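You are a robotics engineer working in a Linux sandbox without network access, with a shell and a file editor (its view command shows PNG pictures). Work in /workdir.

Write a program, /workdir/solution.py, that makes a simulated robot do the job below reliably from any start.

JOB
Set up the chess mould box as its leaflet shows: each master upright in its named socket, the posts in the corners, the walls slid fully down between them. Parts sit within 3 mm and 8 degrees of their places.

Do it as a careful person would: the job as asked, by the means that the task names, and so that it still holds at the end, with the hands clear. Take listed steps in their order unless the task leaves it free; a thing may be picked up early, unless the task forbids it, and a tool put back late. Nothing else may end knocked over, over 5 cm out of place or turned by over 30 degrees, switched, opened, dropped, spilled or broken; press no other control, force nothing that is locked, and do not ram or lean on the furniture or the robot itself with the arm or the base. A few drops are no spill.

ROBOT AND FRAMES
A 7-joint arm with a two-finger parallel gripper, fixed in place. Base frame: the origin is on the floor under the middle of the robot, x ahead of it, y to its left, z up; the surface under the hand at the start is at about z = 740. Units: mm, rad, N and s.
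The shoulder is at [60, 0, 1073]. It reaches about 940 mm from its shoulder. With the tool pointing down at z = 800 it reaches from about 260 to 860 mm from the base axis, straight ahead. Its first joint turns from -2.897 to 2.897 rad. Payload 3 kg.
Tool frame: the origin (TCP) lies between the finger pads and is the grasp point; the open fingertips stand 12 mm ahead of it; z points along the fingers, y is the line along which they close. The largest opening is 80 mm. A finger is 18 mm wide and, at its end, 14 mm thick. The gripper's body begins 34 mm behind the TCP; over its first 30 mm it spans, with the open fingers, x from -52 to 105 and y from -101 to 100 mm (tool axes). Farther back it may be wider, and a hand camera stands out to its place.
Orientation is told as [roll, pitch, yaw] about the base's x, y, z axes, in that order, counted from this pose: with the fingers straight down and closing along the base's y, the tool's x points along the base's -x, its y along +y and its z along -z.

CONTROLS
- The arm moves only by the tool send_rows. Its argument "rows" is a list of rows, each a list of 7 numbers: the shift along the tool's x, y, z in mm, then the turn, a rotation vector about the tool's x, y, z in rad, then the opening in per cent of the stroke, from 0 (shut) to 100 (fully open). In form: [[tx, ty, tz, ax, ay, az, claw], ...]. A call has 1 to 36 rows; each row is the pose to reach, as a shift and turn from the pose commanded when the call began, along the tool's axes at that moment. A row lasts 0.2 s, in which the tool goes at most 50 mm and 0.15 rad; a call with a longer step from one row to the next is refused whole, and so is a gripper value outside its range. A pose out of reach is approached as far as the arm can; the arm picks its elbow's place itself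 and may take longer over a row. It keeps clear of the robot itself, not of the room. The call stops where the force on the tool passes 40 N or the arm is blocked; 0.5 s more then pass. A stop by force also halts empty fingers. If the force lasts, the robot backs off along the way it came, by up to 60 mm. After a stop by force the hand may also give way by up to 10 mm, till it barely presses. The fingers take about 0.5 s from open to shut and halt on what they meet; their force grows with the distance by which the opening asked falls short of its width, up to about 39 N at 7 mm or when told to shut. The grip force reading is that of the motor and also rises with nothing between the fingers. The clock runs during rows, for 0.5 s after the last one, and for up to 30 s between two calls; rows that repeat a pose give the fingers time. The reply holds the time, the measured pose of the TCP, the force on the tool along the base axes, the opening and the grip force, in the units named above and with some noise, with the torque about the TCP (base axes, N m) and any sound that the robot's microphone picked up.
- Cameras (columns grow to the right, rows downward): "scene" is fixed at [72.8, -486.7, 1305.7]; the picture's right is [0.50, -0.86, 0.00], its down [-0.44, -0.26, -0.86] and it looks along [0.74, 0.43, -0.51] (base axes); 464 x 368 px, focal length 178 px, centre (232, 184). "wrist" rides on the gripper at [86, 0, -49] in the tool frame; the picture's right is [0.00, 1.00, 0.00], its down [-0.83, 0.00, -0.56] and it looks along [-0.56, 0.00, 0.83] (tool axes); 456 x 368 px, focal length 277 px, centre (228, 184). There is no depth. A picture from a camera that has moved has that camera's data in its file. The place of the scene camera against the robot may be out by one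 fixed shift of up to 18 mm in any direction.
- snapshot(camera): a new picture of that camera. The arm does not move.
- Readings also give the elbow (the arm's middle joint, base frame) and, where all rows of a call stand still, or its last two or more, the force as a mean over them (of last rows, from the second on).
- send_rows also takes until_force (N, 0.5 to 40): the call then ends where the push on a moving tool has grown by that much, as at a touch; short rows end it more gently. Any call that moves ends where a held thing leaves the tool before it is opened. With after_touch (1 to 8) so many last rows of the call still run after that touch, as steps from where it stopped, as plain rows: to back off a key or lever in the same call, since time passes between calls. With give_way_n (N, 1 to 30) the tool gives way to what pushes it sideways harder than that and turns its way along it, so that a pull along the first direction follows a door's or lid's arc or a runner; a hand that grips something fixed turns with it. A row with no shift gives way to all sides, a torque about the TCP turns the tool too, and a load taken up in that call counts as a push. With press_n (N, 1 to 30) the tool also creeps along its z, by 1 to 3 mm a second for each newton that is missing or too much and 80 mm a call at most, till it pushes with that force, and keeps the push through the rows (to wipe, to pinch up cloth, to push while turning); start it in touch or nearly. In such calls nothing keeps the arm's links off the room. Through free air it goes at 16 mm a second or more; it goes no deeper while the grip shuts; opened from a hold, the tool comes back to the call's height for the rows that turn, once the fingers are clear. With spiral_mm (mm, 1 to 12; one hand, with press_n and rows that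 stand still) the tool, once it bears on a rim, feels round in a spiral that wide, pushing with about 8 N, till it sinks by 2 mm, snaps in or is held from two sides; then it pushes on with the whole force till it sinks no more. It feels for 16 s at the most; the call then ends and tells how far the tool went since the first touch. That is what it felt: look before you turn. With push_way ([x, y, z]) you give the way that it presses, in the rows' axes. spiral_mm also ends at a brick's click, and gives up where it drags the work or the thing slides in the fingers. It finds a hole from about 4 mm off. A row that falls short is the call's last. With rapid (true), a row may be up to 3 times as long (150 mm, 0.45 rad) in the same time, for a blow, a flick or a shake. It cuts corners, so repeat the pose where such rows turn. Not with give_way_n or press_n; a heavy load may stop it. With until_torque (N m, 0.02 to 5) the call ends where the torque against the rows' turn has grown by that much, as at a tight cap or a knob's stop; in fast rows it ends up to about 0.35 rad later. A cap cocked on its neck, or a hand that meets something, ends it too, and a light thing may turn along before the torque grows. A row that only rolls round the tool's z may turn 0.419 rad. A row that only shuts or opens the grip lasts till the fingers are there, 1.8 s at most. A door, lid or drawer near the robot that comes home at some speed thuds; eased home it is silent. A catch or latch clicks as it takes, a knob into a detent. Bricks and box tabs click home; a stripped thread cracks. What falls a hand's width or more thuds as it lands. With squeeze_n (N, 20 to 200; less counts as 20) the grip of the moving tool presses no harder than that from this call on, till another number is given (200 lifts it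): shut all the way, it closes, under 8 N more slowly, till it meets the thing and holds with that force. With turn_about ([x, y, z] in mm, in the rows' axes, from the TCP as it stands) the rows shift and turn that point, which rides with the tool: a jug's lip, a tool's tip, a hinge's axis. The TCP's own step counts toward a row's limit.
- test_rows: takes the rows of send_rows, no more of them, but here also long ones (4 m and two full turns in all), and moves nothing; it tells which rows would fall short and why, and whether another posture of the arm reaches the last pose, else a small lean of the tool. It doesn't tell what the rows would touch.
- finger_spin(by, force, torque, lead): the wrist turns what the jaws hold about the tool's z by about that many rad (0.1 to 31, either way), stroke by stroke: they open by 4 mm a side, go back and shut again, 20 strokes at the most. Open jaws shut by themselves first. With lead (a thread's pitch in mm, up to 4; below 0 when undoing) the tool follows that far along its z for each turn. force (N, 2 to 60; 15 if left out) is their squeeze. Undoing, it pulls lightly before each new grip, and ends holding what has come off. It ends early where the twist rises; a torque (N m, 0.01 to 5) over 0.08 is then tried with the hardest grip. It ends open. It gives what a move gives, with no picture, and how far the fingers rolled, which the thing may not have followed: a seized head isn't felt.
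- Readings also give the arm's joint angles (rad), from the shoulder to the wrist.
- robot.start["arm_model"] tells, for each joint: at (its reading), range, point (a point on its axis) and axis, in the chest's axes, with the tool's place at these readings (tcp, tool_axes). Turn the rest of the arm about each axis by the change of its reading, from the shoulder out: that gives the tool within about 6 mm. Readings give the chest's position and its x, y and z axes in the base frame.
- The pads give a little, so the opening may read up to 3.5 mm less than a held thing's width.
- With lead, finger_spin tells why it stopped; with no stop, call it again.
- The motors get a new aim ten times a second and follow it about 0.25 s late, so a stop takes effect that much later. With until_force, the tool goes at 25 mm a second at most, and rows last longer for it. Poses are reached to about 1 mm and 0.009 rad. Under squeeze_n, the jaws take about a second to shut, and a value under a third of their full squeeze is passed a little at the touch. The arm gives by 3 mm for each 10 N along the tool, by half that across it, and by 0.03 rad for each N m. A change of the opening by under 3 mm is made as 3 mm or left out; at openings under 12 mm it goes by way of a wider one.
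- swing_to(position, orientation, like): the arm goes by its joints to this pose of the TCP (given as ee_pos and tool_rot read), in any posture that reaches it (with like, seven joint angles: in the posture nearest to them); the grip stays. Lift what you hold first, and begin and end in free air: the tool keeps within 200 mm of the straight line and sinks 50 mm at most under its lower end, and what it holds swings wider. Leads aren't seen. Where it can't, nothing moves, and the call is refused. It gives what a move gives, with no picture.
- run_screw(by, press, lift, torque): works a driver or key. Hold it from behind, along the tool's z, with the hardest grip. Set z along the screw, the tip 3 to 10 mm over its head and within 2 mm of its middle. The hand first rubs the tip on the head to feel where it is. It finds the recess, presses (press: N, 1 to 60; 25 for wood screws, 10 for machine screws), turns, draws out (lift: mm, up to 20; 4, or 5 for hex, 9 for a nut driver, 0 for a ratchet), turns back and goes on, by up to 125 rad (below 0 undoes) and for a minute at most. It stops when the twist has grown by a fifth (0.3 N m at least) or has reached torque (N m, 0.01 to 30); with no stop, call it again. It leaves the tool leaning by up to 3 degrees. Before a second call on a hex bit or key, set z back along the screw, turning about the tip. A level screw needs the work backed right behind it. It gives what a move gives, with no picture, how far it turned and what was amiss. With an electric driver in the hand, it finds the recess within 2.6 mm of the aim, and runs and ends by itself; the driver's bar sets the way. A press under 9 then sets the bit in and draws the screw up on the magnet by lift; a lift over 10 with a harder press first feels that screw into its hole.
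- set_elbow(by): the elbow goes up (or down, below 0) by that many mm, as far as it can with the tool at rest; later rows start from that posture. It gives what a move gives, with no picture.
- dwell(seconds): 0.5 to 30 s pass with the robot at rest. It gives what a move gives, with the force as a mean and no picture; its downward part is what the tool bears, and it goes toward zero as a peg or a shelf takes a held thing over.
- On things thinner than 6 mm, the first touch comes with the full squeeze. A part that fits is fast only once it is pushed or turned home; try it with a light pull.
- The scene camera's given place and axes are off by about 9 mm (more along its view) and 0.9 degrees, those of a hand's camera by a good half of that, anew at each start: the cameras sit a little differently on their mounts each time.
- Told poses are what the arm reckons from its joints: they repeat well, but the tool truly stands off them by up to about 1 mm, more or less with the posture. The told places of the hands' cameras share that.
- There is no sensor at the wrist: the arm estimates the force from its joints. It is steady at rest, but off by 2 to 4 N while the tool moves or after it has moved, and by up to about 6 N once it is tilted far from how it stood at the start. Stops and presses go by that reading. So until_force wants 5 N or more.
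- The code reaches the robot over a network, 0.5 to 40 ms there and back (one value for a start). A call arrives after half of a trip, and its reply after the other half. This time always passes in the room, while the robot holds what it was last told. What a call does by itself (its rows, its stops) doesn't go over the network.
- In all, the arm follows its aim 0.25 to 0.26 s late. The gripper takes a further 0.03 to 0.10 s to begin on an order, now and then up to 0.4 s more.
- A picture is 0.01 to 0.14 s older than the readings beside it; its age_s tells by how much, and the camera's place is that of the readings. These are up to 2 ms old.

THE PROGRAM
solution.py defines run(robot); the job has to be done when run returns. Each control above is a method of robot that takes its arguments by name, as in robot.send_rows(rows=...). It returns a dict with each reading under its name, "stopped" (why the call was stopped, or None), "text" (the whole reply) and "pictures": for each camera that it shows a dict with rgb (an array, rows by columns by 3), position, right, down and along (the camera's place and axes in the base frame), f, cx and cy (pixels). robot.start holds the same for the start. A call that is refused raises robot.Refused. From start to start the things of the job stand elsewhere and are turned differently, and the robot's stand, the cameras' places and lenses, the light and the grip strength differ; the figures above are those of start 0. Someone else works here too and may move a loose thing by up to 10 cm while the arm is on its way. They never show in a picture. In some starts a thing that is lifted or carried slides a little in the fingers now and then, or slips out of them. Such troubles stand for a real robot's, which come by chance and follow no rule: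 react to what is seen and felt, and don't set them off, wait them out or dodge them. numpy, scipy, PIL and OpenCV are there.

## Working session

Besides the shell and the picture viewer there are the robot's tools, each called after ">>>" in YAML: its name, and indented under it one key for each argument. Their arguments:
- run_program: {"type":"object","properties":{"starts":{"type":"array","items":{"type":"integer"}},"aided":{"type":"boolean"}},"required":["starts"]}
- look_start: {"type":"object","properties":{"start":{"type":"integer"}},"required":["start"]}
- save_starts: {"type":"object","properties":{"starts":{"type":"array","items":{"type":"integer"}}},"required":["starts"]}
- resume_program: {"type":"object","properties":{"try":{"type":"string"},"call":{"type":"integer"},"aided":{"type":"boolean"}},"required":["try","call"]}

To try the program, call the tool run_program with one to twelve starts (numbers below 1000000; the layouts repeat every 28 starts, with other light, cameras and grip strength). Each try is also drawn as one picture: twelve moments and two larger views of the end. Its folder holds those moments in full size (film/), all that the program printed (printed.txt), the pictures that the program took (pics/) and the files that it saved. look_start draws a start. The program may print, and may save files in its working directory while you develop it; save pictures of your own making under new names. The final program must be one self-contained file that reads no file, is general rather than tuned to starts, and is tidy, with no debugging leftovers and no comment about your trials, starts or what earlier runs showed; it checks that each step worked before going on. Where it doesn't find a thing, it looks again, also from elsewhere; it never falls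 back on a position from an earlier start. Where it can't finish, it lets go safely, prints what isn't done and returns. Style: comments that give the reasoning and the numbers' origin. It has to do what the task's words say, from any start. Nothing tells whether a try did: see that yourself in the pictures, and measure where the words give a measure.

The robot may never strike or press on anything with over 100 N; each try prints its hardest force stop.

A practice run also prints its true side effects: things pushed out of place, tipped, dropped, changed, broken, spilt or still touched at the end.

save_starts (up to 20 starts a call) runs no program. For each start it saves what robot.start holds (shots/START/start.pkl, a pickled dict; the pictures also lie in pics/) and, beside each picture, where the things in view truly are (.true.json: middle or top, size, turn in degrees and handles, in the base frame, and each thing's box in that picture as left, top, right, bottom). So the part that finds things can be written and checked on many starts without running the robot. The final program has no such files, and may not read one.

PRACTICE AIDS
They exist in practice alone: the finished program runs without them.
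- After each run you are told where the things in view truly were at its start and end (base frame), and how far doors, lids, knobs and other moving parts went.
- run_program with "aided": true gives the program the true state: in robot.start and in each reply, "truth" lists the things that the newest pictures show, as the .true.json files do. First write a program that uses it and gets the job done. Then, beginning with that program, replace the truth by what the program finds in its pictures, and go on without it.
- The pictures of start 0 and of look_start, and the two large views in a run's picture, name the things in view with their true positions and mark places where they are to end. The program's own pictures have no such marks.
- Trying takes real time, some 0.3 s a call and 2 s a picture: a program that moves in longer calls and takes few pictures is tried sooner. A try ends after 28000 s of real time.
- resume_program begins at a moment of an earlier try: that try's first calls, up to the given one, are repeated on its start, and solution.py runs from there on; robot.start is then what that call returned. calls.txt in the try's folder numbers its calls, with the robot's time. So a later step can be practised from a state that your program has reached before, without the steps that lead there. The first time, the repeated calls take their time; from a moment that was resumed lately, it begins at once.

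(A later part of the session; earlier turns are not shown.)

```bash
cd /workdir && cat src/40_plan.py src/50_kit.py
```

```text
# ---------------------------------------------------------------------------- planning

def skin(x, y, z, step=6.0):
    """Points on the faces of a box."""
    axes = [np.linspace(a, b, int(np.ceil((b - a) / step)) + 1) for a, b in (x, y, z)]
    grid = np.stack(np.meshgrid(*axes), -1).reshape(-1, 3)
    return grid[((grid == [x[0], y[0], z[0]]) | (grid == [x[1], y[1], z[1]])).any(1)]


# The hand in the tool's frame: its body, the box behind it, the camera and the wrist.
HAND = np.vstack([skin((-32, 32), (-101, 101), (-64, -34)), skin((-53, -32), (-20, 20), (-80, -38)),
                  skin((70, 112), (-15, 15), (-70, -41)), skin((-55, 55), (-55, 55), (-260, -95), 14)])
SKINS = {kind: points[::3] if kind in SOCKETS else skin(*zip(points.min(0), points.max(0)))
         for kind, points in CORNERS.items()}


def hand_points(opening):
    finger = np.vstack([skin((-9, 9), (0, 14), (-9, 12), 4), skin((-11, 11), (14, 27), (-22, -20))])
    finger[:, 1] += opening / 2
    return np.vstack([HAND, finger, finger * [1, -1, 1]])


class Relief:
    """The height of everything that is known, widened by a safety margin."""
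    CORNER, CELL, SIZE = np.array([-480.0, -640.0]), 2.0, (480, 640)

    def __init__(self, pieces, margin):
        x, y = self.CORNER[:, None, None] + self.CELL * np.indices(self.SIZE)
        height = np.maximum(ground(x, y), TABLE_Z + (x - LEAFLET_X) * 2.4).astype(np.float32)
        fittings = [box((-88, 88), (-114, 114), (CLEAT_Z,))]
        fittings += [box((-32, 32), (rack - 13, rack + 13), (CLEAT_Z,)) for rack in RACKS_Y]
        for piece in fittings + pieces:
            layer = np.full(self.SIZE, TABLE_Z, np.float32)
            cv2.fillConvexPoly(layer, cv2.convexHull(self.cells(piece)[:, ::-1].copy()), float(piece[:, 2].max()))
            height = np.maximum(height, layer)
        size = 2 * int(round(margin / self.CELL)) + 1
        self.height = cv2.dilate(height, cv2.getStructuringElement(cv2.MORPH_ELLIPSE, (size, size)))

    def cells(self, points):
        return np.clip(np.rint((points[:, :2] - self.CORNER) / self.CELL), 0, np.array(self.SIZE) - 1).astype(np.int32)

    def clearance(self, points):
        return (points[:, 2] - self.height[tuple(self.cells(points).T)]).min()

    def floor(self, points):
        """On a grid twice as coarse: how high the origin of these points must be for all to be clear."""
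        lowest = {}
        for cell, z in zip(map(tuple, np.rint(points[:, :2] / self.CELL).astype(int)), points[:, 2]):
            if z < 130:                                 # nothing on the board is that tall
                lowest[cell] = min(z, lowest.get(cell, z))
        padded = np.pad(self.height, 160, mode='edge')
        floor = np.full((self.SIZE[0] // 2, self.SIZE[1] // 2), -1e3, np.float32)
        for (i, j), z in lowest.items():
            np.maximum(floor, padded[160 + i::2, 160 + j::2][:floor.shape[0], :floor.shape[1]] - np.float32(z), out=floor)
        return floor

    def route(self, arm, points, start, goal):
        """Tool poses that take the hand and its load from the start to over the goal. They go round tall things
        rather than over them and stay 6 mm above the rest, so that a part which slips has not far to fall.
        Any turn is made on the spot. None if there is no way."""
        count = int(arm.swing(start, goal) / 8) + 1
        turns = [arm.between(start, goal, k / count).R for k in range(count + 1)]
        floors = [self.floor(points @ R.T) + 6 for R in turns]
        places = np.dstack([*self.CORNER[:, None, None] + 2 * self.CELL * np.indices(floors[0].shape),
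                            np.full(floors[0].shape, max(start.p[2], goal.p[2]))])
        for floor, R in zip(floors, turns):
            floor[arm.spans(places, R) < -5] = 1e3
        number = np.arange(floors[0].size).reshape(floors[0].shape)
        ends = [tuple(self.cells(tool.p[None])[0] // 2) for tool in (start, goal)]

        def spread(free, cell):
            cost = 1 + 3 / np.maximum(ndimage.distance_transform_edt(free), 1)      # rather keep away from things
            links = []
            for step in ((0, 1), (1, 0), (1, 1), (1, -1)):
                both = free & np.roll(free, np.negative(step), (0, 1))
                both[-1] = both[:, 0] = both[:, -1] = False
                links.append((cost[both] * np.hypot(*step), number[both], number[both] + step[0] * number.shape[1] + step[1]))
            length, a, b = map(np.concatenate, zip(*links))
            return dijkstra(sparse.csr_matrix((length, (a, b)), (number.size,) * 2), False, number[cell], True)

        def corners(free, before, cell):
            path = [cell]
            while before[path[-1]] >= 0:
                path.append(before[path[-1]])
            path, kept = np.array(np.unravel_index(path, number.shape)).T, [0]
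            room = ndimage.distance_transform_edt(free)
            while kept[-1] < len(path) - 1:
                a = kept[-1]
                kept.append(next(b for b in range(len(path) - 1, a, -1) if b == a + 1
                                 or room[tuple(np.rint(np.linspace(path[a], path[b], 150)).astype(int).T)].min()
                                 >= min(2, room[tuple(path[a:b + 1].T)].min())))
            return [self.CORNER + 2 * self.CELL * path[k] for k in kept[:-1]]

        least = max(floors[0][ends[0]], floors[-1][ends[1]], goal.p[2])
        for level in least + np.array([0.1, 6, 12, 20, 30, 45, 60, 80, 100, 130] * int(least < 300)):
            frees = floors[0] <= level, floors[-1] <= level
            (out, back), (rest, onward) = spread(frees[0], ends[0]), spread(frees[1], ends[1])
            total = np.where(np.max(floors, 0).ravel() <= level, 1.01 * out + rest, np.inf)
            if np.isfinite(total.min()):
                first = [start.p[:2]] + corners(frees[0], back, total.argmin())[::-1]
                second = corners(frees[1], onward, total.argmin()) + [goal.p[:2]]
                turning = [Pose([*first[-1], 0], R) for R in turns[::5] + turns[-1:]]
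                return (self.legs(first, start.R, floors[0], level)
                        + [pose.shifted(np.max(floors, 0).flat[total.argmin()] * UP) for pose in turning]
                        + self.legs(second, goal.R, floors[-1], level))
        return None

    def legs(self, corners, R, floor, level):
        """The path in level stretches of up to 60 mm, each as low as it can be."""
        poses = []
        for a, b in zip(corners, corners[1:]):
            stops = np.linspace(a, b, int(np.linalg.norm(b - a) / 60) + 2)
            for leg in zip(stops, stops[1:]):
                height = min(level, floor[tuple(self.cells(np.linspace(*leg, 30)).T // 2)].max())
                poses += [Pose([*xy, height], R) for xy in leg]
        return poses


# ---------------------------------------------------------------- keeping track of the kit

FOUND = 0.6             # true fits score 0.65 to 0.95, the best fits to a wrong place about 0.5
FREE = ways([3, 3, 2], [6, 6, 12])

# Every part's place on the base, in the leaflet's order. The far ones of a kind go in first.
STEPS = ([(kind, Pose([*xy, SOCKET_Z])) for kind, xy in SOCKETS.items()]
         + [('post', Pose([a * POST_X, b * POST_Y, HOLE_Z])) for a in (1, -1) for b in (-1, 1)]
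         + [('long', Pose([a * POST_X, 0, 0], turn('z', 90))) for a in (1, -1)]
         + [('short', Pose([0, b * POST_Y, 0])) for b in (-1, 1)])


def equivalents(kind, pose):
    """The poses in which the part looks the same."""
    step = {'knight': 360, 'king': 180, 'long': 180, 'short': 180, 'post': 90}.get(kind, 10)
    return [spun(pose, spin) for spin in range(0, 360, step)]


def stood_up(pose, axis=None):
    """The pose turned about its foot by the least that makes it, or the given direction, upright."""
    return Pose(pose.p, Rotation.align_vectors([UP], [pose.R[:, 2] if axis is None else axis])[0].as_matrix() @ pose.R)


def upside_down(kind, pose):
    return pose * Pose(HEIGHT[kind] * UP, turn('x', 180))


def in_slots(kind, pose):
    return kind in WALLS and any(kind == name and np.linalg.norm(pose.p - goal.p) < 4 and pose.tilt < 5
                                 for name, goal in STEPS)


def resting_ways(kind, pose):
    """How a part can differ from this pose and still rest on the ground. A wall also rocks in its rack,
    but hardly moves in its slots, and the turn of a standing king is left to Kit.read_cross."""
    if in_slots(kind, pose):
        return ways([0.2, 0.2, 0.2], 0)
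    along = unit(pose.R[:, 0] * [1, 1, 0]) if pose.tilt < 45 else np.array([1.0, 0, 0])
    twists = ways([3, 3, 0], [3 * (kind in WALLS and pose.tilt < 45), 0, 8], np.c_[along, np.cross(UP, along), UP])
    return twists[:, :2] if kind == 'king' and pose.tilt < 5 else twists


class Part:
    def __init__(self, kind):
        self.kind, self.pose, self.last_seen = kind, None, None
        self.failed = []                        # the hand's orientations in grips that came to nothing

    def at(self, pose):
        if self.kind in WALLS + ('post',) and pose.tilt > 100:      # these look the same upside down
            pose = upside_down(self.kind, pose)
        self.pose, self.last_seen = pose, pose.p


class Kit:
    """What is known of the board and its parts, and the looking that keeps it up to date."""

    def __init__(self, robot, arm):
        self.robot, self.arm, self.palette, self.base = robot, arm, None, Pose()
        self.parts = [Part(kind) for kind, _ in STEPS]

    def pieces(self, but=None):
        return [part.pose(piece) for part in self.parts if part.pose and part is not but for piece in SOLIDS[part.kind]]

    def look(self):
        view = self.arm.look()
        if self.palette:
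            view.looks_like = self.palette.sort(view.rgb)
        return view

    def headroom(self, tool, opening=80):
        """How far the hand is above the height at which it can travel: 24 mm over the posts or anything taller."""
        tops = [part.pose(CORNERS[part.kind])[:, 2].max() for part in self.parts if part.pose]
        return tool(hand_points(opening))[:, 2].min() - max(tops + [POST_TOP_Z]) - 24

    def rise(self):
        """Takes the empty hand straight up to where it can travel."""
        lack = -self.headroom(self.arm.tool, self.arm.opening)
        if lack > 1:
            self.arm.move(self.arm.tool.shifted(lack * UP), 80)

    def travel(self, tool):
        """Moves the empty hand; if its wrist would straighten on the way, then by way of an upright pose."""
        arm = self.arm
        self.rise()
        way = [arm.between(arm.tool, tool, share) for share in np.linspace(0.1, 0.9, 9)]
        if min(arm.spans(pose.p, pose.R) for pose in way) < -5:
            for yaw in (arm.yaw(arm.tool), arm.yaw(tool)):
                arm.move(Pose([-40, 0, 180], down(yaw)))
        arm.move(tool)

    def stations(self, point, angles, distance):
        """Tool poses from which the camera is trained on the point, one for each (yaw, roll) that allows it."""
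        relief, found = Relief([], 10), []
        for yaw, roll in angles:
            for stretch, lean in ((1, 0), (1, 12), (1.2, 12), (1.2, 22), (1.5, 25)):
                R = turn('z', yaw) @ turn('x', roll) @ down(0, lean)
                tool = Pose(point - R @ MOUNT([0, 0, distance * stretch]), R)
                if self.arm.reaches(tool) and relief.clearance(tool(hand_points(80))) > 0 and self.headroom(tool) > -2:
                    found.append(tool)
                    break
        return found

    def views_of(self, point, angles=((0, 0), (70, 0), (-70, 0)), distance=320):
        views = []
        for tool in self.stations(np.array(point, float), angles, distance):
            self.travel(tool)
            views.append(self.look())
        return views

    def find_board(self):
        """Finds the board roughly with the scene camera, then exactly with the hand's, which this calibrates."""
        arm = self.arm
        arm.frame, arm.correction, self.base = Pose(), Pose(), Pose()
        for bearing in (None, 0, 50, -50):
            # The base's top is 25 mm over the table, and the task puts that at about 740 mm.
            guess = Pose([550, 0, 740 - TABLE_Z])
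            if bearing is None:
                view = View(self.robot.snapshot(camera='scene')['pictures']['scene'])
            else:                                       # the hand's own camera, from high up
                arm.move(Pose(turn('z', bearing) @ [400, 0, 1200], down(bearing)))
                view = arm.look()
            score, board = match_plan(view, guess, range(-90, 91, 5), 700, 7, (160, 410))
            if score > 0.4:
                arm.frame = board.inv()
                if self.calibrate():
                    return
                arm.frame = Pose()
        raise Trouble('the mould base was not found')

    def calibrate(self):
        arm = self.arm
        for view in self.views_of([0, 0, 0], [(0, 0)], 420):
            _, board = match_plan(view, Pose(), range(-8, 9, 2), 70, 4, (160, 250))
            arm.frame = board.inv() * arm.frame
        # Turning the hand shows the camera's sideways offset, rolling it the offset along the tool, and
        # plain shifts to the board's two ends show its twist.
        close = self.views_of([0, 0, 0], [(80, 0), (0, 25), (0, -25), (-80, 0)], 260)
        far = self.views_of([0, -200, 0], [(0, 0)], 330) + self.views_of([0, 200, 0], [(0, 0)], 330)
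        result = calibrate(close, close + far, Pose())
        if result:
            base, arm.correction = result
            self.palette = self.palette or Palette(close[0], base)
            arm.frame = base.inv() * arm.frame
        return bool(result)

    def check_base(self, view):
        """Refits the base, which has some play in its cleats. Tells whether it is still there."""
        base, share = fit('base', self.base, [view], ways([1, 1, 0], [0, 0, 0.2]), (5, 3, 2), self.pieces(), np.zeros(3))
        if share > 0.4:
            self.base = base
        return share > 0.4

    def sees(self, part, views):
        """How many of the views show most of the part, were it where it is thought to be."""
        points, others = part.pose(SKINS[part.kind]), self.pieces(part)
        return sum(np.mean(sample(view.nearest(others), view.project(points)) > view.depth(points).clip(1)) > 0.6
                   for view in views)

    def refit(self, part, views, least=FOUND, windows=(6, 4, 2, 2)):
        """Fits a part near its known pose. Tells whether it is there. One picture gives no depth."""
        twists = FREE if part.pose.tilt > 5 and len(views) > 1 else resting_ways(part.kind, part.pose)
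        if in_slots(part.kind, part.pose):              # its ends are hidden, and other walls show through it
            least, windows = 0.45, (2, 2)
        pose, share = fit(part.kind, part.pose, views, twists, windows, self.pieces(part))
        if share > least:
            part.at(pose)
        return share > least

    def read_cross(self, king):
        """The king's turn shows only in its small cross, which takes close pictures."""
        views = self.views_of(king.pose([0, 0, 55]), ((0, 0), (60, 0), (-60, 0)), 165)
        if views and self.refit(king, views):
            king.at(spin_of_cross(king.pose, views))

    def settle(self, part, pose, views):
        """Fits a likely pose closely: on its foot if it is about upright, and freely otherwise."""
        others = self.pieces(part)
        pose, share = fit_with_spin(part.kind, pose, views, FREE, others)
        if pose.tilt < 9:
            seats = [goal.p[2] for kind, goal in STEPS if kind == part.kind and np.linalg.norm((goal.p - pose.p)[:2]) < 2.5]
            foot = stood_up(Pose([*pose.p[:2], min(seats + [ground(*pose.p[:2])])], pose.R))
            standing = fit_with_spin(part.kind, foot, views, resting_ways(part.kind, foot), others)
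            if standing[1] > share - 0.06:
                return standing
        return pose, share

    def seek(self, part, views, around, radius):
        """Searches the pictures for a part whose place is not known."""
        best = None, FOUND
        for upright in (True, False):
            for pose in search(part.kind, views, self.pieces(part), around, radius, upright):
                pose, share = fit(part.kind, pose, views, FREE, (5, 3), self.pieces(part))
                if share > 0.7 * best[1]:
                    best = max(best, self.settle(part, pose, views), key=lambda result: result[1])
            if best[1] > 0.72:
                break
        pose = best[0]
        if pose and part.kind == 'post' and pose.tilt > 80 and part.last_seen is not None:
            # A post's ends look alike, but it topples away from where its foot came down.
            pose = min(pose, upside_down('post', pose), key=lambda pose: np.linalg.norm(pose.p - part.last_seen))
        if pose:
            part.at(pose)

    def survey(self, around, kinds=SHAPES):
        """Looks at a place from three sides, checks the parts known there and searches it for missing ones."""
        views = self.views_of([*around[:2], 10])
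        for part in self.parts:
            if part.pose and self.sees(part, views) > 1 and not self.refit(part, views):
                part.pose = None
        for kind in ('queen', 'bishop', 'rook', 'knight', 'king', 'pawn', 'post', 'short', 'long'):
            for part in self.parts:
                if part.kind == kind and kind in kinds and not part.pose:
                    self.seek(part, views, around, 170)
                    if not part.pose:
                        break
                    if kind == 'king' and part.pose.tilt < 5:
                        self.read_cross(part)
        return views

    def take_stock(self):
        """The first look at all parts: the walls in the racks, the others wherever they stand."""
        views = self.views_of([0, np.mean(RACKS_Y), 15], [(-70, 0), (0, 0)], 330)
        for y in RACKS_Y:
            fits = [(*fit(kind, Pose([0, y, BOARD_Z]), views, ways([4, 1, 0], [3, 0, 1]), (9, 6, 3, 2)), kind) for kind in WALLS]
            pose, share, kind = max(fits, key=lambda result: result[1])
            for part in [part for part in self.parts if part.kind == kind and not part.pose][:share > FOUND]:
                part.at(pose)
        views = self.survey([0, 235], list(SOCKETS) + ['post'])
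        for part in self.parts:                         # with all known, those that overlap come apart
            if part.pose and part.kind in ('post', 'knight'):
                part.at(self.settle(part, part.pose, views)[0])
        self.find_missing()

    def find_missing(self):
        """Looks for lost parts where they were last seen, then all over the board and round it."""
        places = [part.last_seen for part in self.parts if not part.pose and part.last_seen is not None]
        places += [(x, y) for x in (20, -170) for y in (0, 230, -230, 420, -420)]
        for place in places:
            if not all(part.pose for part in self.parts):
                self.survey(place)

    def recover(self, around):
        """After a mishap: is the board where it was, and where is everything now?"""
        views = self.views_of([0, 0, 0], [(0, 0)])
        if not self.check_base(views[0]) or np.linalg.norm(self.base.p) > 3:
            self.find_board()
        self.survey(around)
        self.find_missing()

    def placed(self, kind, goal):
        """The part that is in this place, if any."""
        for part in self.parts:
            if part.kind == kind and part.pose and np.linalg.norm(part.pose.p - self.base(goal.p)) < 2.8:
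                if min(angle(part.pose.R, same.R) for same in equivalents(kind, self.base * goal)) < 6:
                    return part
        return None
```

```bash
cd /workdir && cat src/60_job.py
```

```text
# ---------------------------------------------------------------------------- handling

# How high over its foot each part is taken, and its width there. The masters are taken where the
# pads bridge collar and head, the knight by the flats of its head.
GRIP_HEIGHT = {'queen': 47, 'king': 48, 'bishop': 36, 'knight': 38, 'pawn': 35, 'rook': 39, 'post': 64}
WIDTH = {'queen': 19, 'king': 20, 'bishop': 16.5, 'knight': 10, 'pawn': 14.5, 'rook': 20.5, 'post': 20,
         'long': 5, 'short': 5}
# For walls: lean, offset toward the camera, and height. A lean gives the reach for the far racks.
WALL_GRIPS = ((0, 0, 56), (10, 0, 62), (15, 5, 66), (20, 10, 68), (22, 20, 68), (26, 20, 68))
# A wall that stands on its end is taken by a corner; the last grip only serves to move it.
CORNER_GRIPS = ((26, 20, 68), (42, 20, 68), (90, 20, 68))


class Grip(typing.NamedTuple):
    tool: Pose
    width: float            # of the part, between the pads
    useful: bool            # whether the part can be put upright, or into its place, from this grip
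    room: float = 0.0       # how much wider the fingers are opened


def stands(kind, pose):
    """Whether a part is upright enough to be taken straight to its place."""
    return pose.tilt < (8 if kind in WALLS else 45)


def on_faces(kind, pose, tool):
    return kind in WALLS and abs(pose.R[:, 1] @ tool.R[:, 1]) > 0.8


def fingertip(lean):
    """How far the fingers' lowest corner is under the TCP."""
    return 12 * np.cos(np.radians(lean)) + 9 * np.sin(np.radians(lean))


def wall_grips(kind, pose):
    half = CORNERS[kind][:, 0].max()
    if abs(pose.R[2, 1]) > 0.8:
        # A wall that lies flat is 2 mm narrower than the open jaws, which take it by its long edges.
        face = Pose(pose([0, 0, HEIGHT[kind] / 2]), pose.R @ turn('x', 90 * np.sign(-pose.R[2, 1])))
        for offset, lean in itertools.product((0, 25, -20, 45), (15, 0)):
            for side in equivalents(kind, face):
                if offset < half - 12:
                    yield Grip(side * Pose([-offset, 0, fingertip(lean) - 1.7], down(0, lean)), HEIGHT[kind], True)
        return
    standing = pose.tilt < 55
    for lean, offset, height in WALL_GRIPS if standing else CORNER_GRIPS:
        for way_up in [stood_up(pose) if pose.tilt < 8 else pose] + [upside_down(kind, pose)] * (not standing):
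            for side in equivalents(kind, way_up):
                # 47 mm from the wall's end, the camera sees that end's whole height.
                tool = side * Pose([47 - offset - half, 0, height], down(0, lean))
                if tool.tilt > 100:
                    yield Grip(tool, WIDTH[kind], lean < 90)


def grips(kind, pose):
    """The ways in which the part can be taken, the best first."""
    if kind in WALLS:
        yield from wall_grips(kind, pose)
    elif pose.tilt < 45:
        anyhow = np.arange(0, 360, 15) - heading(pose.R[:, 0])
        spins = {'post': range(0, 360, 90), 'knight': (90, 270)}.get(kind, anyhow)
        # A knight whose flats are out of reach is taken by its corners and moved to a free place first.
        for spins, width in [(spins, WIDTH[kind])] + [(anyhow, 22)] * (kind == 'knight'):
            for lean in (0, 12, 22):
                tools = [spun(pose, spin) * Pose(GRIP_HEIGHT[kind] * UP, down(0, lean)) for spin in spins]
                for tool in sorted(tools, key=lambda tool: angle(tool.R, down())):
                    yield Grip(tool, width, width == WIDTH[kind])
    else:
        # A piece that lies is taken across, from its head's side: then the hand clears the ground when the
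        # piece is swung upright. 24 degrees is as far as the camera lets the hand lean that way.
        for back, lean in ((180, 24), (180, 0), (0, 0)):
            point = pose([0, 0, GRIP_HEIGHT[kind] + 3])
            point[2] = max(point[2], ground(*point[:2]) + fingertip(lean) + 1)
            tool = Pose(point, down(heading(pose.R[:, 2]) + back, lean))
            yield Grip(tool, max(WIDTH[kind], 18), lean > 0 or back > 0 and kind == 'post')


def resting_attitudes(kind, pose, tool, taken):
    """Attitudes in which a held part could be put down, the nearest to upright first."""
    yield stood_up(pose).R
    if kind in WALLS:
        yield stood_up(pose, pose.R[:, 0] * np.sign(pose.R[:, 0] @ (tool.R[:, 0] - tool.R[:, 2]))).R
        return
    if kind in SOCKETS:     # the feet are so wide that a master rights itself from over 30 degrees
        for lean in (10, 20):
            yield stood_up(pose, pose.R[:, 2] - np.tan(np.radians(lean)) * tool.R[:, 2]).R
    yield taken


def squared(kind, hold):
    """The part's pose in the tool's frame once the flat pads have centred it and lined it up."""
    across = np.array([0.0, 1.0, 0.0])
    if kind in SOCKETS and kind != 'knight':
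        normal = unit(across - (across @ hold.R[:, 2]) * hold.R[:, 2])
    else:
        normal = max(np.hstack([hold.R, -hold.R]).T, key=lambda axis: axis @ across)
    hold = Pose(R=Rotation.align_vectors([across], [normal])[0].as_matrix()) * hold
    return hold.shifted(-hold([0, 0, HEIGHT[kind] / 2])[1] * across)


class Job:
    def __init__(self, robot):
        self.arm = Arm(robot)
        self.kit = Kit(robot, self.arm)
        self.part = self.hold = None            # the part in the fingers, and its pose in the tool's frame
        self.taken = None                       # the tool's orientation when it took the part
        self.sure = True                        # whether the hold is good enough to seat the part

    def allows(self, relief, tool, opening):
        return self.arm.reaches(tool) and relief.clearance(tool(hand_points(opening))) > 0

    def destination(self, kind, goal, hold, relief):
        """The way of putting the part in its place that suits the hand best; None if there is none."""
        options = [(target, target * hold.inv()) for target in equivalents(kind, goal)]
        options = [(angle(tool.R, down(-90 * (kind == 'long'))), target) for target, tool in options
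                   if tool.tilt > 150 and self.allows(relief, tool, WIDTH[kind] + 8)]
        return min(options, key=lambda option: option[0])[1] if options else None

    def choose_grip(self, kind, pose, options, goal, relief):
        """The first grip for which there is room, a useful one if possible; or None."""
        second = None
        for room in (22, 10):
            for grip in options:
                grip = grip._replace(room=min(room, 80 - grip.width))
                if self.allows(relief, grip.tool, grip.width + grip.room):
                    second = second or grip._replace(useful=False)
                    if grip.useful and (not stands(kind, pose) or self.destination(kind, goal, grip.tool.inv() * pose, relief)):
                        return grip
        return second

    def grip_for(self, part, goal):
        """A grip for a loose part. After more than one failure it is approached from another side."""
        options = sorted(grips(part.kind, part.pose), key=lambda grip: sum(angle(grip.tool.R, R) < 40 for R in part.failed[1:]))
        return self.choose_grip(part.kind, part.pose, options, goal, Relief(self.kit.pieces(part), 2))

    def next_grip(self, kind, pose, tool, goal, relief):
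        """A useful grip for a part that this tool pose has put down. A free-standing wall topples at 4 degrees,
        so fingers that are on its faces stay round it, and at the same end."""
        options = [grip for grip in grips(kind, pose) if not on_faces(kind, pose, tool) or grip.tool.R[:, 1] @ tool.R[:, 1] > 0]
        grip = self.choose_grip(kind, pose, options, goal, relief)
        return grip if grip and grip.useful else None

    def pick(self, part, goal):
        arm, kit = self.arm, self.kit
        for attempt in range(3):                # look from above, until that changes nothing
            grip = self.grip_for(part, goal)
            if not grip:
                raise Trouble(f'there is no way to grip the {part.kind}')
            above = grip.tool.shifted(-min(kit.headroom(grip.tool, grip.width + grip.room), 0) * UP)
            if attempt and np.linalg.norm(above.p - arm.tool.p) < 4 and angle(above.R, arm.tool.R) < 8:
                break
            kit.rise()
            arm.claw = grip.width + grip.room
            kit.travel(above)
            if not kit.refit(part, [kit.look()]):
                part.pose, part.failed = None, part.failed + [grip.tool.R]
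                raise Trouble(f'the {part.kind} is not where it was')
        part.failed.append(grip.tool.R)         # until it has worked
        arm.claw = grip.width + grip.room
        arm.move(above)
        self.take(part, grip)
        part.failed.pop()

    def straddle(self, part, tool):
        """Gets the fingers round a flat wall, for which their 1 mm to spare is too little: one finger goes down
        well outside it and pushes it over a little, and then the other one follows."""
        across = tool.R[:, 1]
        rolled = tool.nudged([0, 0, 1.2, *np.radians(5.5) * tool.R[:, 0]], tool([0, 40, 12]))
        for pose in (rolled.shifted(4 * across + 15 * UP), rolled.shifted(4 * across), rolled.shifted(-2.5 * across)):
            self.arm.ease(pose)
        part.at(part.pose.shifted(-1.5 * across))
        return tool.shifted(-2.5 * across)

    def take(self, part, grip):
        """Brings the open fingers round the part, looks once more and shuts them."""
        arm, kit, kind = self.arm, self.kit, part.kind
        arm.ease(self.straddle(part, grip.tool) if grip.width > 70 else grip.tool)
        before, view = part.pose, kit.look()
        if not kit.refit(part, [view], 0.45) or np.linalg.norm(part.pose.p - before.p) > 4:
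            part.pose = None
            raise Trouble(f'the {kind} is not between the fingers')
        pose = upside_down(kind, part.pose) if kind in WALLS and part.pose.R[:, 2] @ view.tool.R[:, 2] > 0.1 else part.pose
        self.part, self.hold, self.taken = part, view.tool.inv() * pose, view.tool.R
        self.sure = grip.useful and stands(kind, pose)
        arm.grip(0)
        if abs(arm.opening - grip.width) < 3:
            self.hold = squared(kind, self.hold)
        elif self.sure or arm.opening < 2:
            self.let_go()
            raise Trouble(f'the grip on the {kind} is {arm.opening} mm wide')
        if kind in WALLS and self.sure:         # it still stands on the board, so only its place lengthwise is open
            view = kit.look()
            shift = foot_shift(kind, view.tool * self.hold, view, 12, kit.pieces(part))
            if shift is not None:
                self.hold = self.hold.shifted(shift @ view.tool.R)

    def check_hold(self):
        """Looks at the held part. Gives the picture if it sits as before; otherwise notes its new pose."""
        part, view = self.part, self.kit.look()
        if self.arm.opening < 2:
            raise Dropped('the fingers are empty')
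        expected, others = view.tool * self.hold, self.kit.pieces(part)
        part.at(expected)
        if part.kind in WALLS and foot_shift(part.kind, expected, view, 3, others) is not None:
            return view
        pose, share = pose_in_hand(part.kind, expected, view, others)
        foot = CORNERS[part.kind][CORNERS[part.kind][:, 2] < 1]
        moved = np.linalg.norm(pose(foot) - expected(foot), axis=1).max()
        if moved < (4.5 if part.kind in WALLS else 2.5) and share > 0.3:        # the fit's own scatter
            return view
        print(f'the {part.kind} has moved in the fingers')
        self.sure = self.sure and share > 0.55 and moved < 12 and part.kind not in WALLS
        self.hold = view.tool.inv() * pose
        part.at(pose)
        return None

    def route_to(self, target):
        points = np.vstack([hand_points(self.arm.opening), self.hold(SKINS[self.part.kind])])
        return Relief(self.kit.pieces(self.part), 6).route(self.arm, points, self.arm.tool, target * self.hold.inv())

    def carry(self, target):
        """Takes the part to just over this pose, looking at it on the way. Gives the last picture,
        or None if the part has moved in the fingers."""
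        arm, route, unseen = self.arm, self.route_to(target), 30
        if not route:
            raise Trouble('there is no free way')
        for pose in route:
            step = np.linalg.norm(pose.p - arm.tool.p) + angle(pose.R, arm.tool.R)
            if step > 2:
                arm.ease(pose)
                unseen += step
            if unseen > 35 and pose is not route[-1]:
                if not self.check_hold():
                    return None
                unseen = 0
        return self.check_hold()

    def lower(self, tool, beyond):
        """Goes down to this pose and a little beyond, until the part bears. Gives the height that was left."""
        self.arm.move(tool.shifted(-beyond * UP), 15, guard=7)
        return self.arm.frame(self.arm.measured.p)[2] - tool.p[2]

    def let_go(self):
        part, self.part = self.part, None
        part.at(self.arm.tool * self.hold)
        self.arm.grip(min(max(self.arm.opening, WIDTH[part.kind]) + 8, 80))
        return part

    def seat(self, target):
        """Puts a master into its socket or a post into its hole."""
        arm, kit = self.arm, self.kit
        view = self.carry(Pose([*target.p[:2], 6], target.R))
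        if not view:
            return
        if not kit.check_base(view):
            raise Trouble('the base is not where it was')
        tool = kit.base * target * self.hold.inv()
        arm.ease(tool.shifted((3 - target.p[2]) * UP))
        if self.lower(tool, 3) > 2.5:           # it stands on the rim
            arm.send([arm.tool] * 30, press_n=10, spiral_mm=3)
            self.check_hold()                   # the hand also sinks if the part gives way in the fingers
            if self.part.pose.p[2] - target.p[2] > 2.5 or self.part.pose.tilt > 5:
                raise Trouble(f'the {self.part.kind} does not go in')
        self.finish(target)

    def finish(self, target):
        """Lets go, backs off and looks whether the part stays in its place."""
        part = self.let_go()
        part.at(self.kit.base * target)
        self.kit.rise()
        view = self.kit.look()
        self.kit.check_base(view)
        if not self.kit.refit(part, [view]):
            part.pose = None
            raise Trouble(f'the {part.kind} is not in its place')
        if part.kind == 'king':
            self.kit.read_cross(part)

    def slide_in(self, slot):
        """Raises a wall outside its two posts, brings it over them and slides it down their slots."""
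        arm, kit, half = self.arm, self.kit, CORNERS[self.part.kind][:, 0].max()
        out = unit(slot.p * [1, 1, 0])
        if not self.carry(slot.shifted(36 * out + 3 * UP)):
            return
        # Leaning in by 6 degrees, a wall that slips here comes to rest against the posts.
        leaning = Rotation.from_rotvec(np.radians(6) * np.cross(out, UP)).as_matrix() @ slot.R
        for height in (5, 45, POST_TOP_Z + 6):
            away = 15.5 + (POST_TOP_Z - height) * np.tan(np.radians(6))
            arm.ease(Pose(slot.p + away * out + height * UP, leaning) * self.hold.inv())
            if not self.check_hold():
                return
        near = np.sign((self.hold.R.T @ [1, 0, 0])[0])          # the end that the camera sees

        def entering(along, depth, raised):
            """The tool with the wall's near corner this deep in its slot and the far one raised."""
            corner = np.array([near * half, 0, 0])
            wall = Pose().nudged([near * along, 0, POST_TOP_Z - depth, 0, near * raised / (2 * half), 0], corner)
            return kit.base * slot * wall * self.hold.inv()

        arm.ease(entering(-2, -3, 8))
        view = self.check_hold()
        if not view:
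            return
        if not kit.check_base(view):
            raise Trouble('the base is not where it was')
        # The slots are 1 mm wider and the gap 1 mm longer than the wall. The near corner goes in first, with
        # room to spare, and is pushed to the back of its slot, so that the far corner clears the other post.
        for along, depth, raised in ((-2, -3, 8), (-2, 4, 8), (1.5, 4, 8), (1.5, 5, 0), (0, 7, 0), (0, 16, 0)):
            arm.ease(entering(along, depth, raised), 15)
        if not self.check_hold():               # a corner on top of a post swings the wall before it is felt
            return
        arm.move(entering(0, POST_TOP_Z - 5, 0), 25, guard=15)
        if self.lower(entering(0, POST_TOP_Z, 0), 3) > 2.5:
            raise Trouble('the wall does not go down')
        self.finish(slot)

    def free_spot(self, R, goal, wide, narrow):
        """The nearest bare place, on the board or in front of it, where the held part can rest in this
        attitude and be gripped again. Of the two reliefs, the wide one keeps it well away from other things."""
        kind, body = self.part.kind, SKINS[self.part.kind] @ R.T
        rest = Pose(-body[:, 2].min() * UP, R)
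        tool = rest * self.hold.inv()
        floor = wide.floor(np.vstack([rest(SKINS[kind]), tool(hand_points(min(self.arm.opening + 8, 80)))]))[::3, ::3]
        x, y = wide.CORNER[:, None, None] + 6 * wide.CELL * np.indices(floor.shape)
        free = (floor <= ground(x, y) + 0.1) & (ground(x, y) < 0)
        for dx, dy in box(*zip(body.min(0)[:2] - 8, body.max(0)[:2] + 8), (0,))[:, :2]:
            free &= (ground(x + dx, y + dy) == ground(x, y)) & (x + dx > BENCH_X + 90) & (abs(y + dy) < BOARD_Y[1])
        places = np.dstack([x, y, ground(x, y)])[free]
        places = places[self.arm.spans(tool.p + places, tool.R) > 3]
        places = places[np.argsort(np.linalg.norm(places - self.part.pose.p, axis=1))]
        for place in places[np.unique(np.arange(len(places) ** 0.5).astype(int) ** 2)]:      # ever more thinly
            if self.next_grip(kind, rest.shifted(place), tool.shifted(place), goal, narrow):
                return rest.shifted(place)
        return None

    def resting_place(self, goal):
        """Where and how to put the held part down so that the next grip brings it nearer to its place."""
        pose, reliefs = self.arm.tool * self.hold, [Relief(self.kit.pieces(self.part), margin) for margin in (14, 6)]
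        for R in resting_attitudes(self.part.kind, pose, self.arm.tool, self.taken @ self.hold.R):
            spots = filter(None, (self.free_spot(turn('z', yaw) @ R, goal, *reliefs) for yaw in range(0, 360, 20)))
            for spot in sorted(spots, key=lambda spot: np.linalg.norm(spot.p - pose.p) + angle(spot.R, pose.R))[:5]:
                if self.route_to(spot.shifted(6 * UP)):
                    return spot
        raise Trouble('there is no room to put the part down')

    def set_down(self, goal):
        """Puts the part down so that it can be gripped anew."""
        arm, kit, spot = self.arm, self.kit, self.resting_place(goal)
        if not self.carry(spot.shifted(6 * UP)):
            return
        tool = spot * self.hold.inv()
        self.lower(tool, 15)
        part = self.let_go()
        part.at(spot)
        if on_faces(part.kind, spot, tool):
            kit.refit(part, [kit.look()], 0.45, (14, 8, 4, 2, 2))
            grip = self.next_grip(part.kind, part.pose, tool, goal, Relief(kit.pieces(part), 2))
            self.take(part, grip or Grip(arm.tool, WIDTH[part.kind], False))
        else:
            arm.move(arm.tool * Pose([0, 0, -25]), 40)
            kit.survey(spot.p)

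    def deliver(self, goal):
        """Brings the held part to its place or, failing that, puts it down again."""
        for _ in range(8):
            if not self.part:
                return
            kind = self.part.kind
            target = self.sure and self.destination(kind, goal, self.hold, Relief(self.kit.pieces(self.part), 2))
            try:
                if not target:
                    self.set_down(goal)
                elif kind in WALLS:
                    self.slide_in(target)
                else:
                    self.seat(target)
            except Trouble as trouble:
                if isinstance(trouble, Dropped) or not self.part:
                    raise
                print(f'{trouble}; putting the {kind} down')
                self.sure = False
                self.check_hold()
        if self.part:
            raise Trouble('the part could not be put down in a good place')

    def abandon(self):
        """Frees the hand after a mishap, lowering first whatever it may still hold."""
        if self.part:
            if self.arm.opening > 2:
                self.lower(self.arm.tool, self.arm.tool(hand_points(20))[:, 2].min() - BOARD_Z)
            part = self.let_go()
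            part.pose = None
        self.kit.rise()

    def open_steps(self):
        return [(kind, goal) for kind, goal in STEPS if not self.kit.placed(kind, goal)]

    def advance(self):
        """Works on the first step that is not done."""
        kind, goal = self.open_steps()[0]
        in_place = [self.kit.placed(*step) for step in STEPS]
        loose = [part for part in self.kit.parts if part.kind == kind and part.pose and part not in in_place]
        if not loose:
            raise Trouble(f'the {kind} is missing')
        loose.sort(key=lambda part: np.linalg.norm(part.pose.p))
        part = next((part for part in loose if self.grip_for(part, goal)), loose[0])
        self.pick(part, goal)
        self.deliver(goal)

    def work(self):
        self.kit.find_board()
        self.kit.take_stock()
        for _ in range(30):
            try:
                if not self.open_steps():
                    self.kit.survey([0, 0])
                    if not self.open_steps():
                        return
                self.advance()
            except Trouble as trouble:
                print(f'{trouble}; looking again')
                where = self.arm.tool.p
                self.abandon()
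                self.kit.recover(where)


def run(robot):
    job = Job(robot)
    for step in (job.work, job.abandon):        # whatever happens, the hand ends empty and clear
        try:
            step()
        except (Trouble, robot.Refused) as trouble:
            print(f'giving up: {trouble}')
    left = [kind for kind, _ in job.open_steps()]
    print('not done: ' + ', '.join(left) if left else 'the mould box is set up')
```

```bash
cd /workdir && cat debug.py dev.py t2.py t2lib.py t4.py lg.sh ed.py
```

```text
# ---- practice harness (never part of the final program)
import builtins, pickle, time, traceback, os
_log=open('log.txt','w'); _S={'n':0,'calls':0,'truth':None,'t':0}
def print(*a,**k): builtins.print('[%d c%d p%d]'%(_S['t'],_S['calls'],_S['n']),*a,**k,file=_log,flush=True)
np.set_printoptions(suppress=True,precision=1,linewidth=170)
class _Robot:
    def __init__(s,r): s.r=r; s.start=r.start; s.Refused=r.Refused
    def __getattr__(s,name):
        def call(**k):
            l=getattr(s.r,name)(**k); _S['calls']+=1; _S['t']=l.get('time_s',_S['t'])
            if name=='snapshot': _S['n']+=1; _S['truth']=l.get('truth'); _S['pic']=l['pictures']
            else:
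                _S['last']=l; q=l.get('joint angles')
                if q and (abs(q[4])>1.7 or q[5]<0.08): print('      WRIST',q)
                if l.get('stopped'): print('      stop:',l['stopped'][:75],l['contact_force'],l['opening'])
            return l
        return call
def _fmt(p): return '%s y%.1f t%.1f'%(p.p,heading(p.R[:,0]),p.tilt) if p else 'None'
def _true(kind,pose):
    if not _S['truth']: return ''
    arm=_S['job'].arm; c=pose([0,0,HEIGHT[kind]/2]); T=[t for t in _S['truth'] if kind in t['name']]
    if not T: return ' (unlisted)'
    t=min(T,key=lambda t:np.linalg.norm(arm.frame(t['centre'])-c))
    return ' (true-est %s y%d t%s)'%(arm.frame(t['centre'])-c,(t['yaw']+heading(arm.frame.R[:,0])+(0 if kind in WALLS else 90)-heading(pose.R[:,0])+180)%360-180,t['tilt'])
_look=Kit.look
def look(self):
    v=_look(self); j=_S['job']; P=lambda p:p and (p.p,p.R)
    pickle.dump(dict(pic=_S['pic']['wrist'],frame=P(self.arm.frame),corr=P(self.arm.correction),opening=self.arm.opening,grey=self.palette and self.palette.grey,base=P(self.base),
        parts=[(p.kind,P(p.pose)) for p in self.parts],held=j.part and self.parts.index(j.part),hold=P(j.hold),truth=_S['truth'],aim=P(self.arm.tool),calls=_S['calls']),open('p%03d.pkl'%_S['n'],'wb'))
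    return v
Kit.look=look
_fit=fit
def fit(kind,pose,views,*a,**k):
    r=_fit(kind,pose,views,*a,**k); _S['fit']=(kind,pose,r); return r
def _wrap(cls,name,before=None,after=None):
    f=getattr(cls,name)
    def g(self,*a,**k):
        if before: before(self,*a,**k)
        r=f(self,*a,**k)
        if after: after(self,r,*a,**k)
        return r
    setattr(cls,name,g)
def _lastfit():
    k,p0,(p,q)=_S['fit']; return 'q%.2f d%s'%(q,p.p-p0.p)
_wrap(Job,'pick',lambda s,p,g:print('PICK',p.kind,_fmt(p.pose)),lambda s,r,p,g:print('   gripped',s.arm.opening,'yaw %.0f tilt %.0f'%(s.arm.yaw(s.arm.tool),180-s.arm.tool.tilt),_lastfit(),_true(p.kind,p.pose)))
_wrap(Job,'check_hold',None,lambda s,r:print('   hold',bool(r),_lastfit(),'at',s.part.pose.p.round(),_true(s.part.kind,s.part.pose)))
_wrap(Job,'lower',None,lambda s,r,*a:print('   lower left %.1f'%r))
_wrap(Job,'finish',None,lambda s,r,t:print('   DONE',bool(s.kit.placed(_S['fit'][0],t)),_S['fit'][0],_lastfit(),_true(_S['fit'][0],_S['fit'][2][0])))
_wrap(Kit,'read_cross',None,lambda s,r,p:print('   cross',_fmt(p.pose),_true('king',p.pose)))
_wrap(Job,'set_down',lambda s,g:print('SETDOWN',_fmt(s.part.pose)))
_wrap(Kit,'check_base',None,lambda s,r,*a:print('   base',_lastfit(),_fmt(s.base)))
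_wrap(Kit,'calibrate',None,lambda s,r:print('calibrated',r,_fmt(s.arm.frame.inv()),s.arm.correction.p))
_wrap(Kit,'seek',None,lambda s,r,p,*a:print('   seek',p.kind,_fmt(p.pose),_true(p.kind,p.pose) if p.pose else ''))
_wrap(Kit,'survey',lambda s,a,*k:print('SURVEY',np.round(a)))
_init=Job.__init__
def init(self,robot): _init(self,robot); _S['job']=self
Job.__init__=init
_run=run
def run(robot):
    t=time.time()
    try: _run(_Robot(robot))
    except Exception: print(traceback.format_exc()); raise
    print('real %.0f s, cpu %.0f s'%(time.time()-t,time.process_time()))
    for p in _S['job'].kit.parts: print('END',p.kind,_fmt(p.pose))
import glob,pickle,time,json,sys
for _f in sorted(glob.glob('/workdir/src/[1-8]*.py')): exec(compile(open(_f).read(),_f,'exec'))
from PIL import Image
np.set_printoptions(suppress=True,precision=2,linewidth=170)
STARTS=[1,4,7,13,14,20,24,26]
def ld(s,n): return pickle.load(open(f'/workdir/runs/012_start{s}/{n}.pkl','rb'))
def true_frame(s):
    T=json.load(open(glob.glob(f'/workdir/shots/{s%28}/**/*scene.true.json',recursive=True)[0]))['things']
    ws=[t for t in T if 'wall' in t['name']]; psi=ws[0]['yaw']; O=np.mean([t['centre'] for t in ws],0)+turn('z',psi)@[0,242.5,0]; O[2]=765
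    B=Pose(O,turn('z',psi))
    return B,[(next(k for k in COLOURS if k in t['name']),B.inv()*Pose([*t['centre'][:2],749],turn('z',t['yaw']))) for t in T if any(k in t['name'] for k in COLOURS)]
def draw(view,things,scale=1,hand=False):
    im=cv2.resize(view.rgb.astype(np.uint8),None,fx=scale,fy=scale,interpolation=cv2.INTER_CUBIC)
    for k,p in things:
        X=list(marks(view,k,p))[0]
        for u in (view.project(X)+.5)*scale-.5:
            if abs(u).max()<5000: cv2.circle(im,tuple(np.rint(u).astype(int).tolist()),int(scale>2),(255,0,255),-1)
    if hand:
        for h in view.hand: cv2.polylines(im,[cv2.convexHull(np.rint((view.project(h)+.5)*scale-.5).astype(np.int32))],True,(0,255,255))
    return im[::-1,::-1]
def sheet(ims,cols,name='v/a.png'):
    ims=list(ims); ims+=[ims[0]*0]*(-len(ims)%cols)
    Image.fromarray(np.vstack([np.hstack(ims[i:i+cols]) for i in range(0,len(ims),cols)])).save('/workdir/'+name)
def setup(s):
    B,things=true_frame(s); b,c=[Pose(*p) for p in pickle.load(open('/workdir/cal.pkl','rb'))[s]]; F=(B*b).inv()
    def V(n):
        v=View(ld(s,n)['pictures']['wrist'],F,c,80 if n[0] in 'cmw' and len(n)==2 else 30 if n[:4] in('long','shor') else 44)
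        if 'Palette' in globals() and n!='c2': v.looks_like=pal.sort(v.rgb)
        return v
    if 'Palette' in globals(): pal=Palette(V('c2'),Pose())
    return V,things
def mask(v,pieces):
    m=np.zeros(v.rgb.shape[:2],np.uint8)
    for p in pieces:
        if v.depth(p).min()>5: cv2.fillConvexPoly(m,cv2.convexHull(np.rint(v.project(p)).astype(np.int32)),1)
    return m
def rp(run,n):
    """replay picture n of a run: view, kit-like parts list, dict"""
    d=pickle.load(open(sorted(glob.glob(f'/workdir/runs/{run}*/p{n:03d}.pkl'),key=len)[0],'rb'))
    v=View(d['pic'],Pose(*d['frame']),Pose(*d['corr']),d['opening'])
    if d['grey'] is not None:
        key=tuple(d['grey'])
        if key not in _pals:
            fake=View(d['pic']); fake.rgb=np.ones_like(fake.rgb)*d['grey']; fake.project=lambda p:np.zeros((len(p),2))+50
            _pals[key]=Palette(fake,Pose())
        v.looks_like=_pals[key].sort(v.rgb)
    parts=[(k,p and Pose(*p)) for k,p in d['parts']]
    return v,parts,d
_pals={}
def pcs(parts,but=None): return [p(x) for i,(k,p) in enumerate(parts) if p and i!=but for x in SOLIDS[k]]

def crop(v,things,pt,w=60,h=50,sc=4):
    im=draw(v,things,sc)[::-1,::-1]; u=(v.project(np.array([pt]))[0]*sc).astype(int)
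    im=np.pad(im,((900,900),(900,900),(0,0))); u+=900
    return im[u[1]-h*sc:u[1]+h*sc,u[0]-w*sc:u[0]+w*sc][::-1,::-1]
from dev import *
# offline feasibility of all grips and routes in all layouts
class R: start=dict(ee_pos=[400,0,1000],tool_rot=[0,0,0],opening=80)
for s in map(int,sys.argv[1:]) if sys.argv[1:] else range(28):
    B,things=true_frame(s); job=Job(R); job.arm.frame=B.inv(); kit=job.kit
    for k,p in things:
        p=p if k in WALLS else spun(p,90)
        next(q for q in kit.parts if q.kind==k and not q.pose).at(p)
    miss=[q.kind for q in kit.parts if not q.pose]
    out=[]
    for k,goal in STEPS:
        loose=sorted([q for q in kit.parts if q.kind==k and q.pose and not any(q is kit.placed(*st) for st in STEPS)],key=lambda q:np.linalg.norm(q.pose.p))
        if not loose: continue
        part=loose[0]; g=job.grip_for(part,goal)
        o='%s:%s'%(k[:2],'NONE' if not g else '%.0f/%.0f%s'%(job.arm.yaw(g[0]),180-g[0].tilt,'' if g[2] else '!!'))
        if g and g[2] and k in WALLS:
            hold=g[0].inv()*part.pose; t=job.destination(k,goal,hold,Relief(kit.pieces(part),2))
            t=t.shifted(36*unit(t.p*[1,1,0])+3*UP)
            try:
                r=Relief(kit.pieces(part),6).route(job.arm,np.vstack([hand_points(5),hold(SKINS[k])]),g[0],t*hold.inv())
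                o+='>%.0f z%.0f L%.0f'%(job.arm.yaw(r[-1]),max((p*hold).p[2] for p in r),sum(np.linalg.norm(a.p-b.p) for a,b in zip(r,r[1:])))
            except Trouble: o+=' NOWAY'
        if k in WALLS or not o.endswith('0/0'): out.append(o)
        part.at(goal)
    print(s,'%.0f %.0f'%(heading(B.R[:,0]),np.hypot(*B.p[:2])),' '.join(o for o in out if o[:2] in('lo','sh') or not o.endswith('/0')),miss or '',flush=True)
from geo import *
import sys
#(f) for f in sorted(glob.glob('runs/005_start0/cal*.pkl'))]
def rect(cx,cy,hx,hy,z=0,step=3,m=1.5):
    pts=[];nr=[]
    for s in(1,-1):
        for t in np.linspace(-1,1,max(3,int(2*GEOM_N(hy)/step))): pts.append((cx+s*hx,cy+t*(hy-m),z)); nr.append((s,0,0))
        for t in np.linspace(-1,1,max(3,int(2*GEOM_N(hx)/step))): pts.append((cx+t*(hx-m),cy+s*hy,z)); nr.append((0,s,0))
    return np.array(pts),np.array(nr,float)
def GEOM_N(h): return 5 if h<7 else 10 if h<15 else 30 if h<40 else 76 if h<85 else 100
def model(g):
    parts=[rect(0,0,g[0],g[1])]+[rect(sx*g[2],sy*g[3],g[4],g[4]) for sx in(1,-1) for sy in(1,-1)]+[rect(g[5],0,g[6],g[7],g[8])]
    kind=np.concatenate([np.full(len(p[0]),min(k,1) if k<5 else 2) for k,p in enumerate(parts)])
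    return np.vstack([p[0] for p in parts]),np.vstack([p[1] for p in parts]),kind
def world(X,b,vec=False):
    R=Rot.from_rotvec([0,0,b[3]]).as_matrix()
    return X@R.T+(0 if vec else b[:3])
g0=np.array([76,102,56,82,10.4,-68.7,5.2,30.5,0.2]); b0=np.array([660,-135,765,0.]); c0=np.zeros(8)
def measure(p,g,b,c,w):
    X,N,kind=model(g); X=world(X,b);N=world(N,b,True)
    T=np.cross([0,0,1],N)
    uv=proj(p,X,c); t=proj(p,X+T*.1,c)-uv; t/=np.linalg.norm(t,axis=1)[:,None]
    n=np.c_[t[:,1],-t[:,0]]; n*=np.sign(((proj(p,X+N*.1,c)-uv)*n).sum(1))[:,None]
    o,_=cam(p,c); facing=((o-X)*N).sum(1)>0
    ok=(uv[:,0]>8)&(uv[:,0]<447)&(uv[:,1]>8)&(uv[:,1]<359)&~((uv[:,1]>275)&((uv[:,0]<115)|(uv[:,0]>325)))
    ok&=~((kind==0)&facing)&~((kind==1)&~facing&False)
    gray=p['rgb'].astype(float).mean(2)
    s=np.arange(-w-2,w+2.01,.25)
    prof=0
    for d in(-1,0,1):
        q=uv[:,None]+n[:,None]*s[None,:,None]+t[:,None]*d
        prof=prof+map_coordinates(gray,[q[...,1],q[...,0]],order=1,mode='nearest')/3
    G=gaussian_filter(prof,(0,2.5),order=(0,1))*4*np.where(kind==2,-1,1)[:,None]
    G[:,:8]=0;G[:,-8:]=0
    i=G.argmax(1); i=np.clip(i,1,len(s)-2); k=np.arange(len(i))
    a,m,e=G[k,i-1],G[k,i],G[k,i+1]
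    off=s[i]+.25*.5*(a-e)/np.minimum(a-2*m+e,-1e-6)
    ok&=(m>2)&(abs(off)<w-.3)
    return ok,uv+n*off[:,None],n,kind
from dev import *
# offline: plan the recovery of fallen parts
class R: start=dict(ee_pos=[400,0,1000],tool_rot=[0,0,0],opening=80)
rng=np.random.default_rng(int(sys.argv[1]))
for trial in range(int(sys.argv[2])):
    s=int(rng.choice([0,1,4,13,21,22,2,3])); kind=sys.argv[3+trial%(len(sys.argv)-3)]
    B,things=true_frame(s); job=Job(R); arm=job.arm; arm.frame=B.inv(); kit=job.kit
    for k,p in things: next(q for q in kit.parts if q.kind==k and not q.pose).at(p if k in WALLS else spun(p,90))
    for k,goal in STEPS:
        part=min([q for q in kit.parts if q.kind==k and not any(q is kit.placed(*st) for st in STEPS)],key=lambda q:np.linalg.norm(q.pose.p) if q.pose else 999)
        if k==kind: break
        part.at(goal)
    part.pose=None; rel=Relief(kit.pieces(),3)
    while 1:
        Rr=turn('z',rng.uniform(0,360))@turn('x',90 if kind in WALLS+('post',) else 99)
        x,y=(rng.uniform(-200,100),rng.uniform(-350,300)) if kind in WALLS else (rng.uniform(-140,60),rng.uniform(60,300))
        p=Pose([x,y,ground(x,y)-(SKINS[kind]@Rr.T)[:,2].min()],Rr); P=p(SKINS[kind])
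        if rel.clearance(P)>-.1 and ground(*p([0,0,HEIGHT[kind]/2])[:2])==ground(x,y): break
    part.at(p); o='%d %s (%.0f,%.0f):'%(s,kind,x,y); t=time.time(); g=None
    for step in range(6):
        g=g or job.grip_for(part,goal)
        if not g: o+=' NOGRIP'; break
        o+=' grip(t%.0f%s)'%(180-g.tool.tilt,'' if g.useful else '!')
        if g.useful and stands(kind,part.pose): o+=' OK'; break
        pose=upside_down(kind,part.pose) if kind in WALLS and part.pose.R[:,2]@g.tool.R[:,2]>.1 else part.pose
        job.part=part; job.hold=g.tool.inv()*pose; job.taken=g.tool.R; arm.aim=B*g.tool; arm.opening=g.width
        try: spot=job.resting_place(goal)
        except Trouble: o+=' NOSPOT'; break
        r=job.route_to(spot.shifted(6*UP)); tool=spot*job.hold.inv()
        o+=' ->(%.0f,%.0f t%.0f tool y%.0f t%.0f zmax%.0f)'%(*spot.p[:2],spot.tilt,arm.yaw(tool),180-tool.tilt,max((q*job.hold)(CORNERS[kind])[:,2].min() for q in r))
        part.at(spot if spot.tilt>30 else stood_up(spot)); g=job.next_grip(kind,part.pose,tool,goal,Relief(kit.pieces(part),2)) if on_faces(kind,spot,tool) else None
    print(o,'%.0fs'%(time.time()-t),flush=True)
#!/bin/bash
# terse log: lg.sh RUN [from to]
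for d in runs/$1*; do echo "== $d"; grep -v "seek\|hold True\|   base\|   lower left -\?[01]\.\|gripped\|DONE True\|END\|calibrated True\|   cross\|SURVEY \[  0 235\|as much as was asked\|it sank and" $d/log.txt | sed -E 's/ y-?[0-9.]+ t0\.[0-9]$//; s/^\[[0-9]+ /[/; s/ +/ /g' | awk '/PICK/{if(l)printf "%s ",w; l=$0; w=substr($4,1,2); next} {if(l){print ""; print l; l=""} print}' | cut -c1-140 | sed -n "${2:-1},${3:-40}p"; done
def sub(p,*pairs):
    p='/workdir/'+p; s=open(p).read()
    for a,b in zip(pairs[::2],pairs[1::2]):
        assert a in s,(p,a)
        s=s.replace(a,b)
    open(p,'w').write(s)
def between(p,a,b,new):
    p='/workdir/'+p; s=open(p).read(); i=s.index(a); j=s.index(b,i+1) if b else len(s)
    open(p,'w').write(s[:i]+new+s[j:])
```

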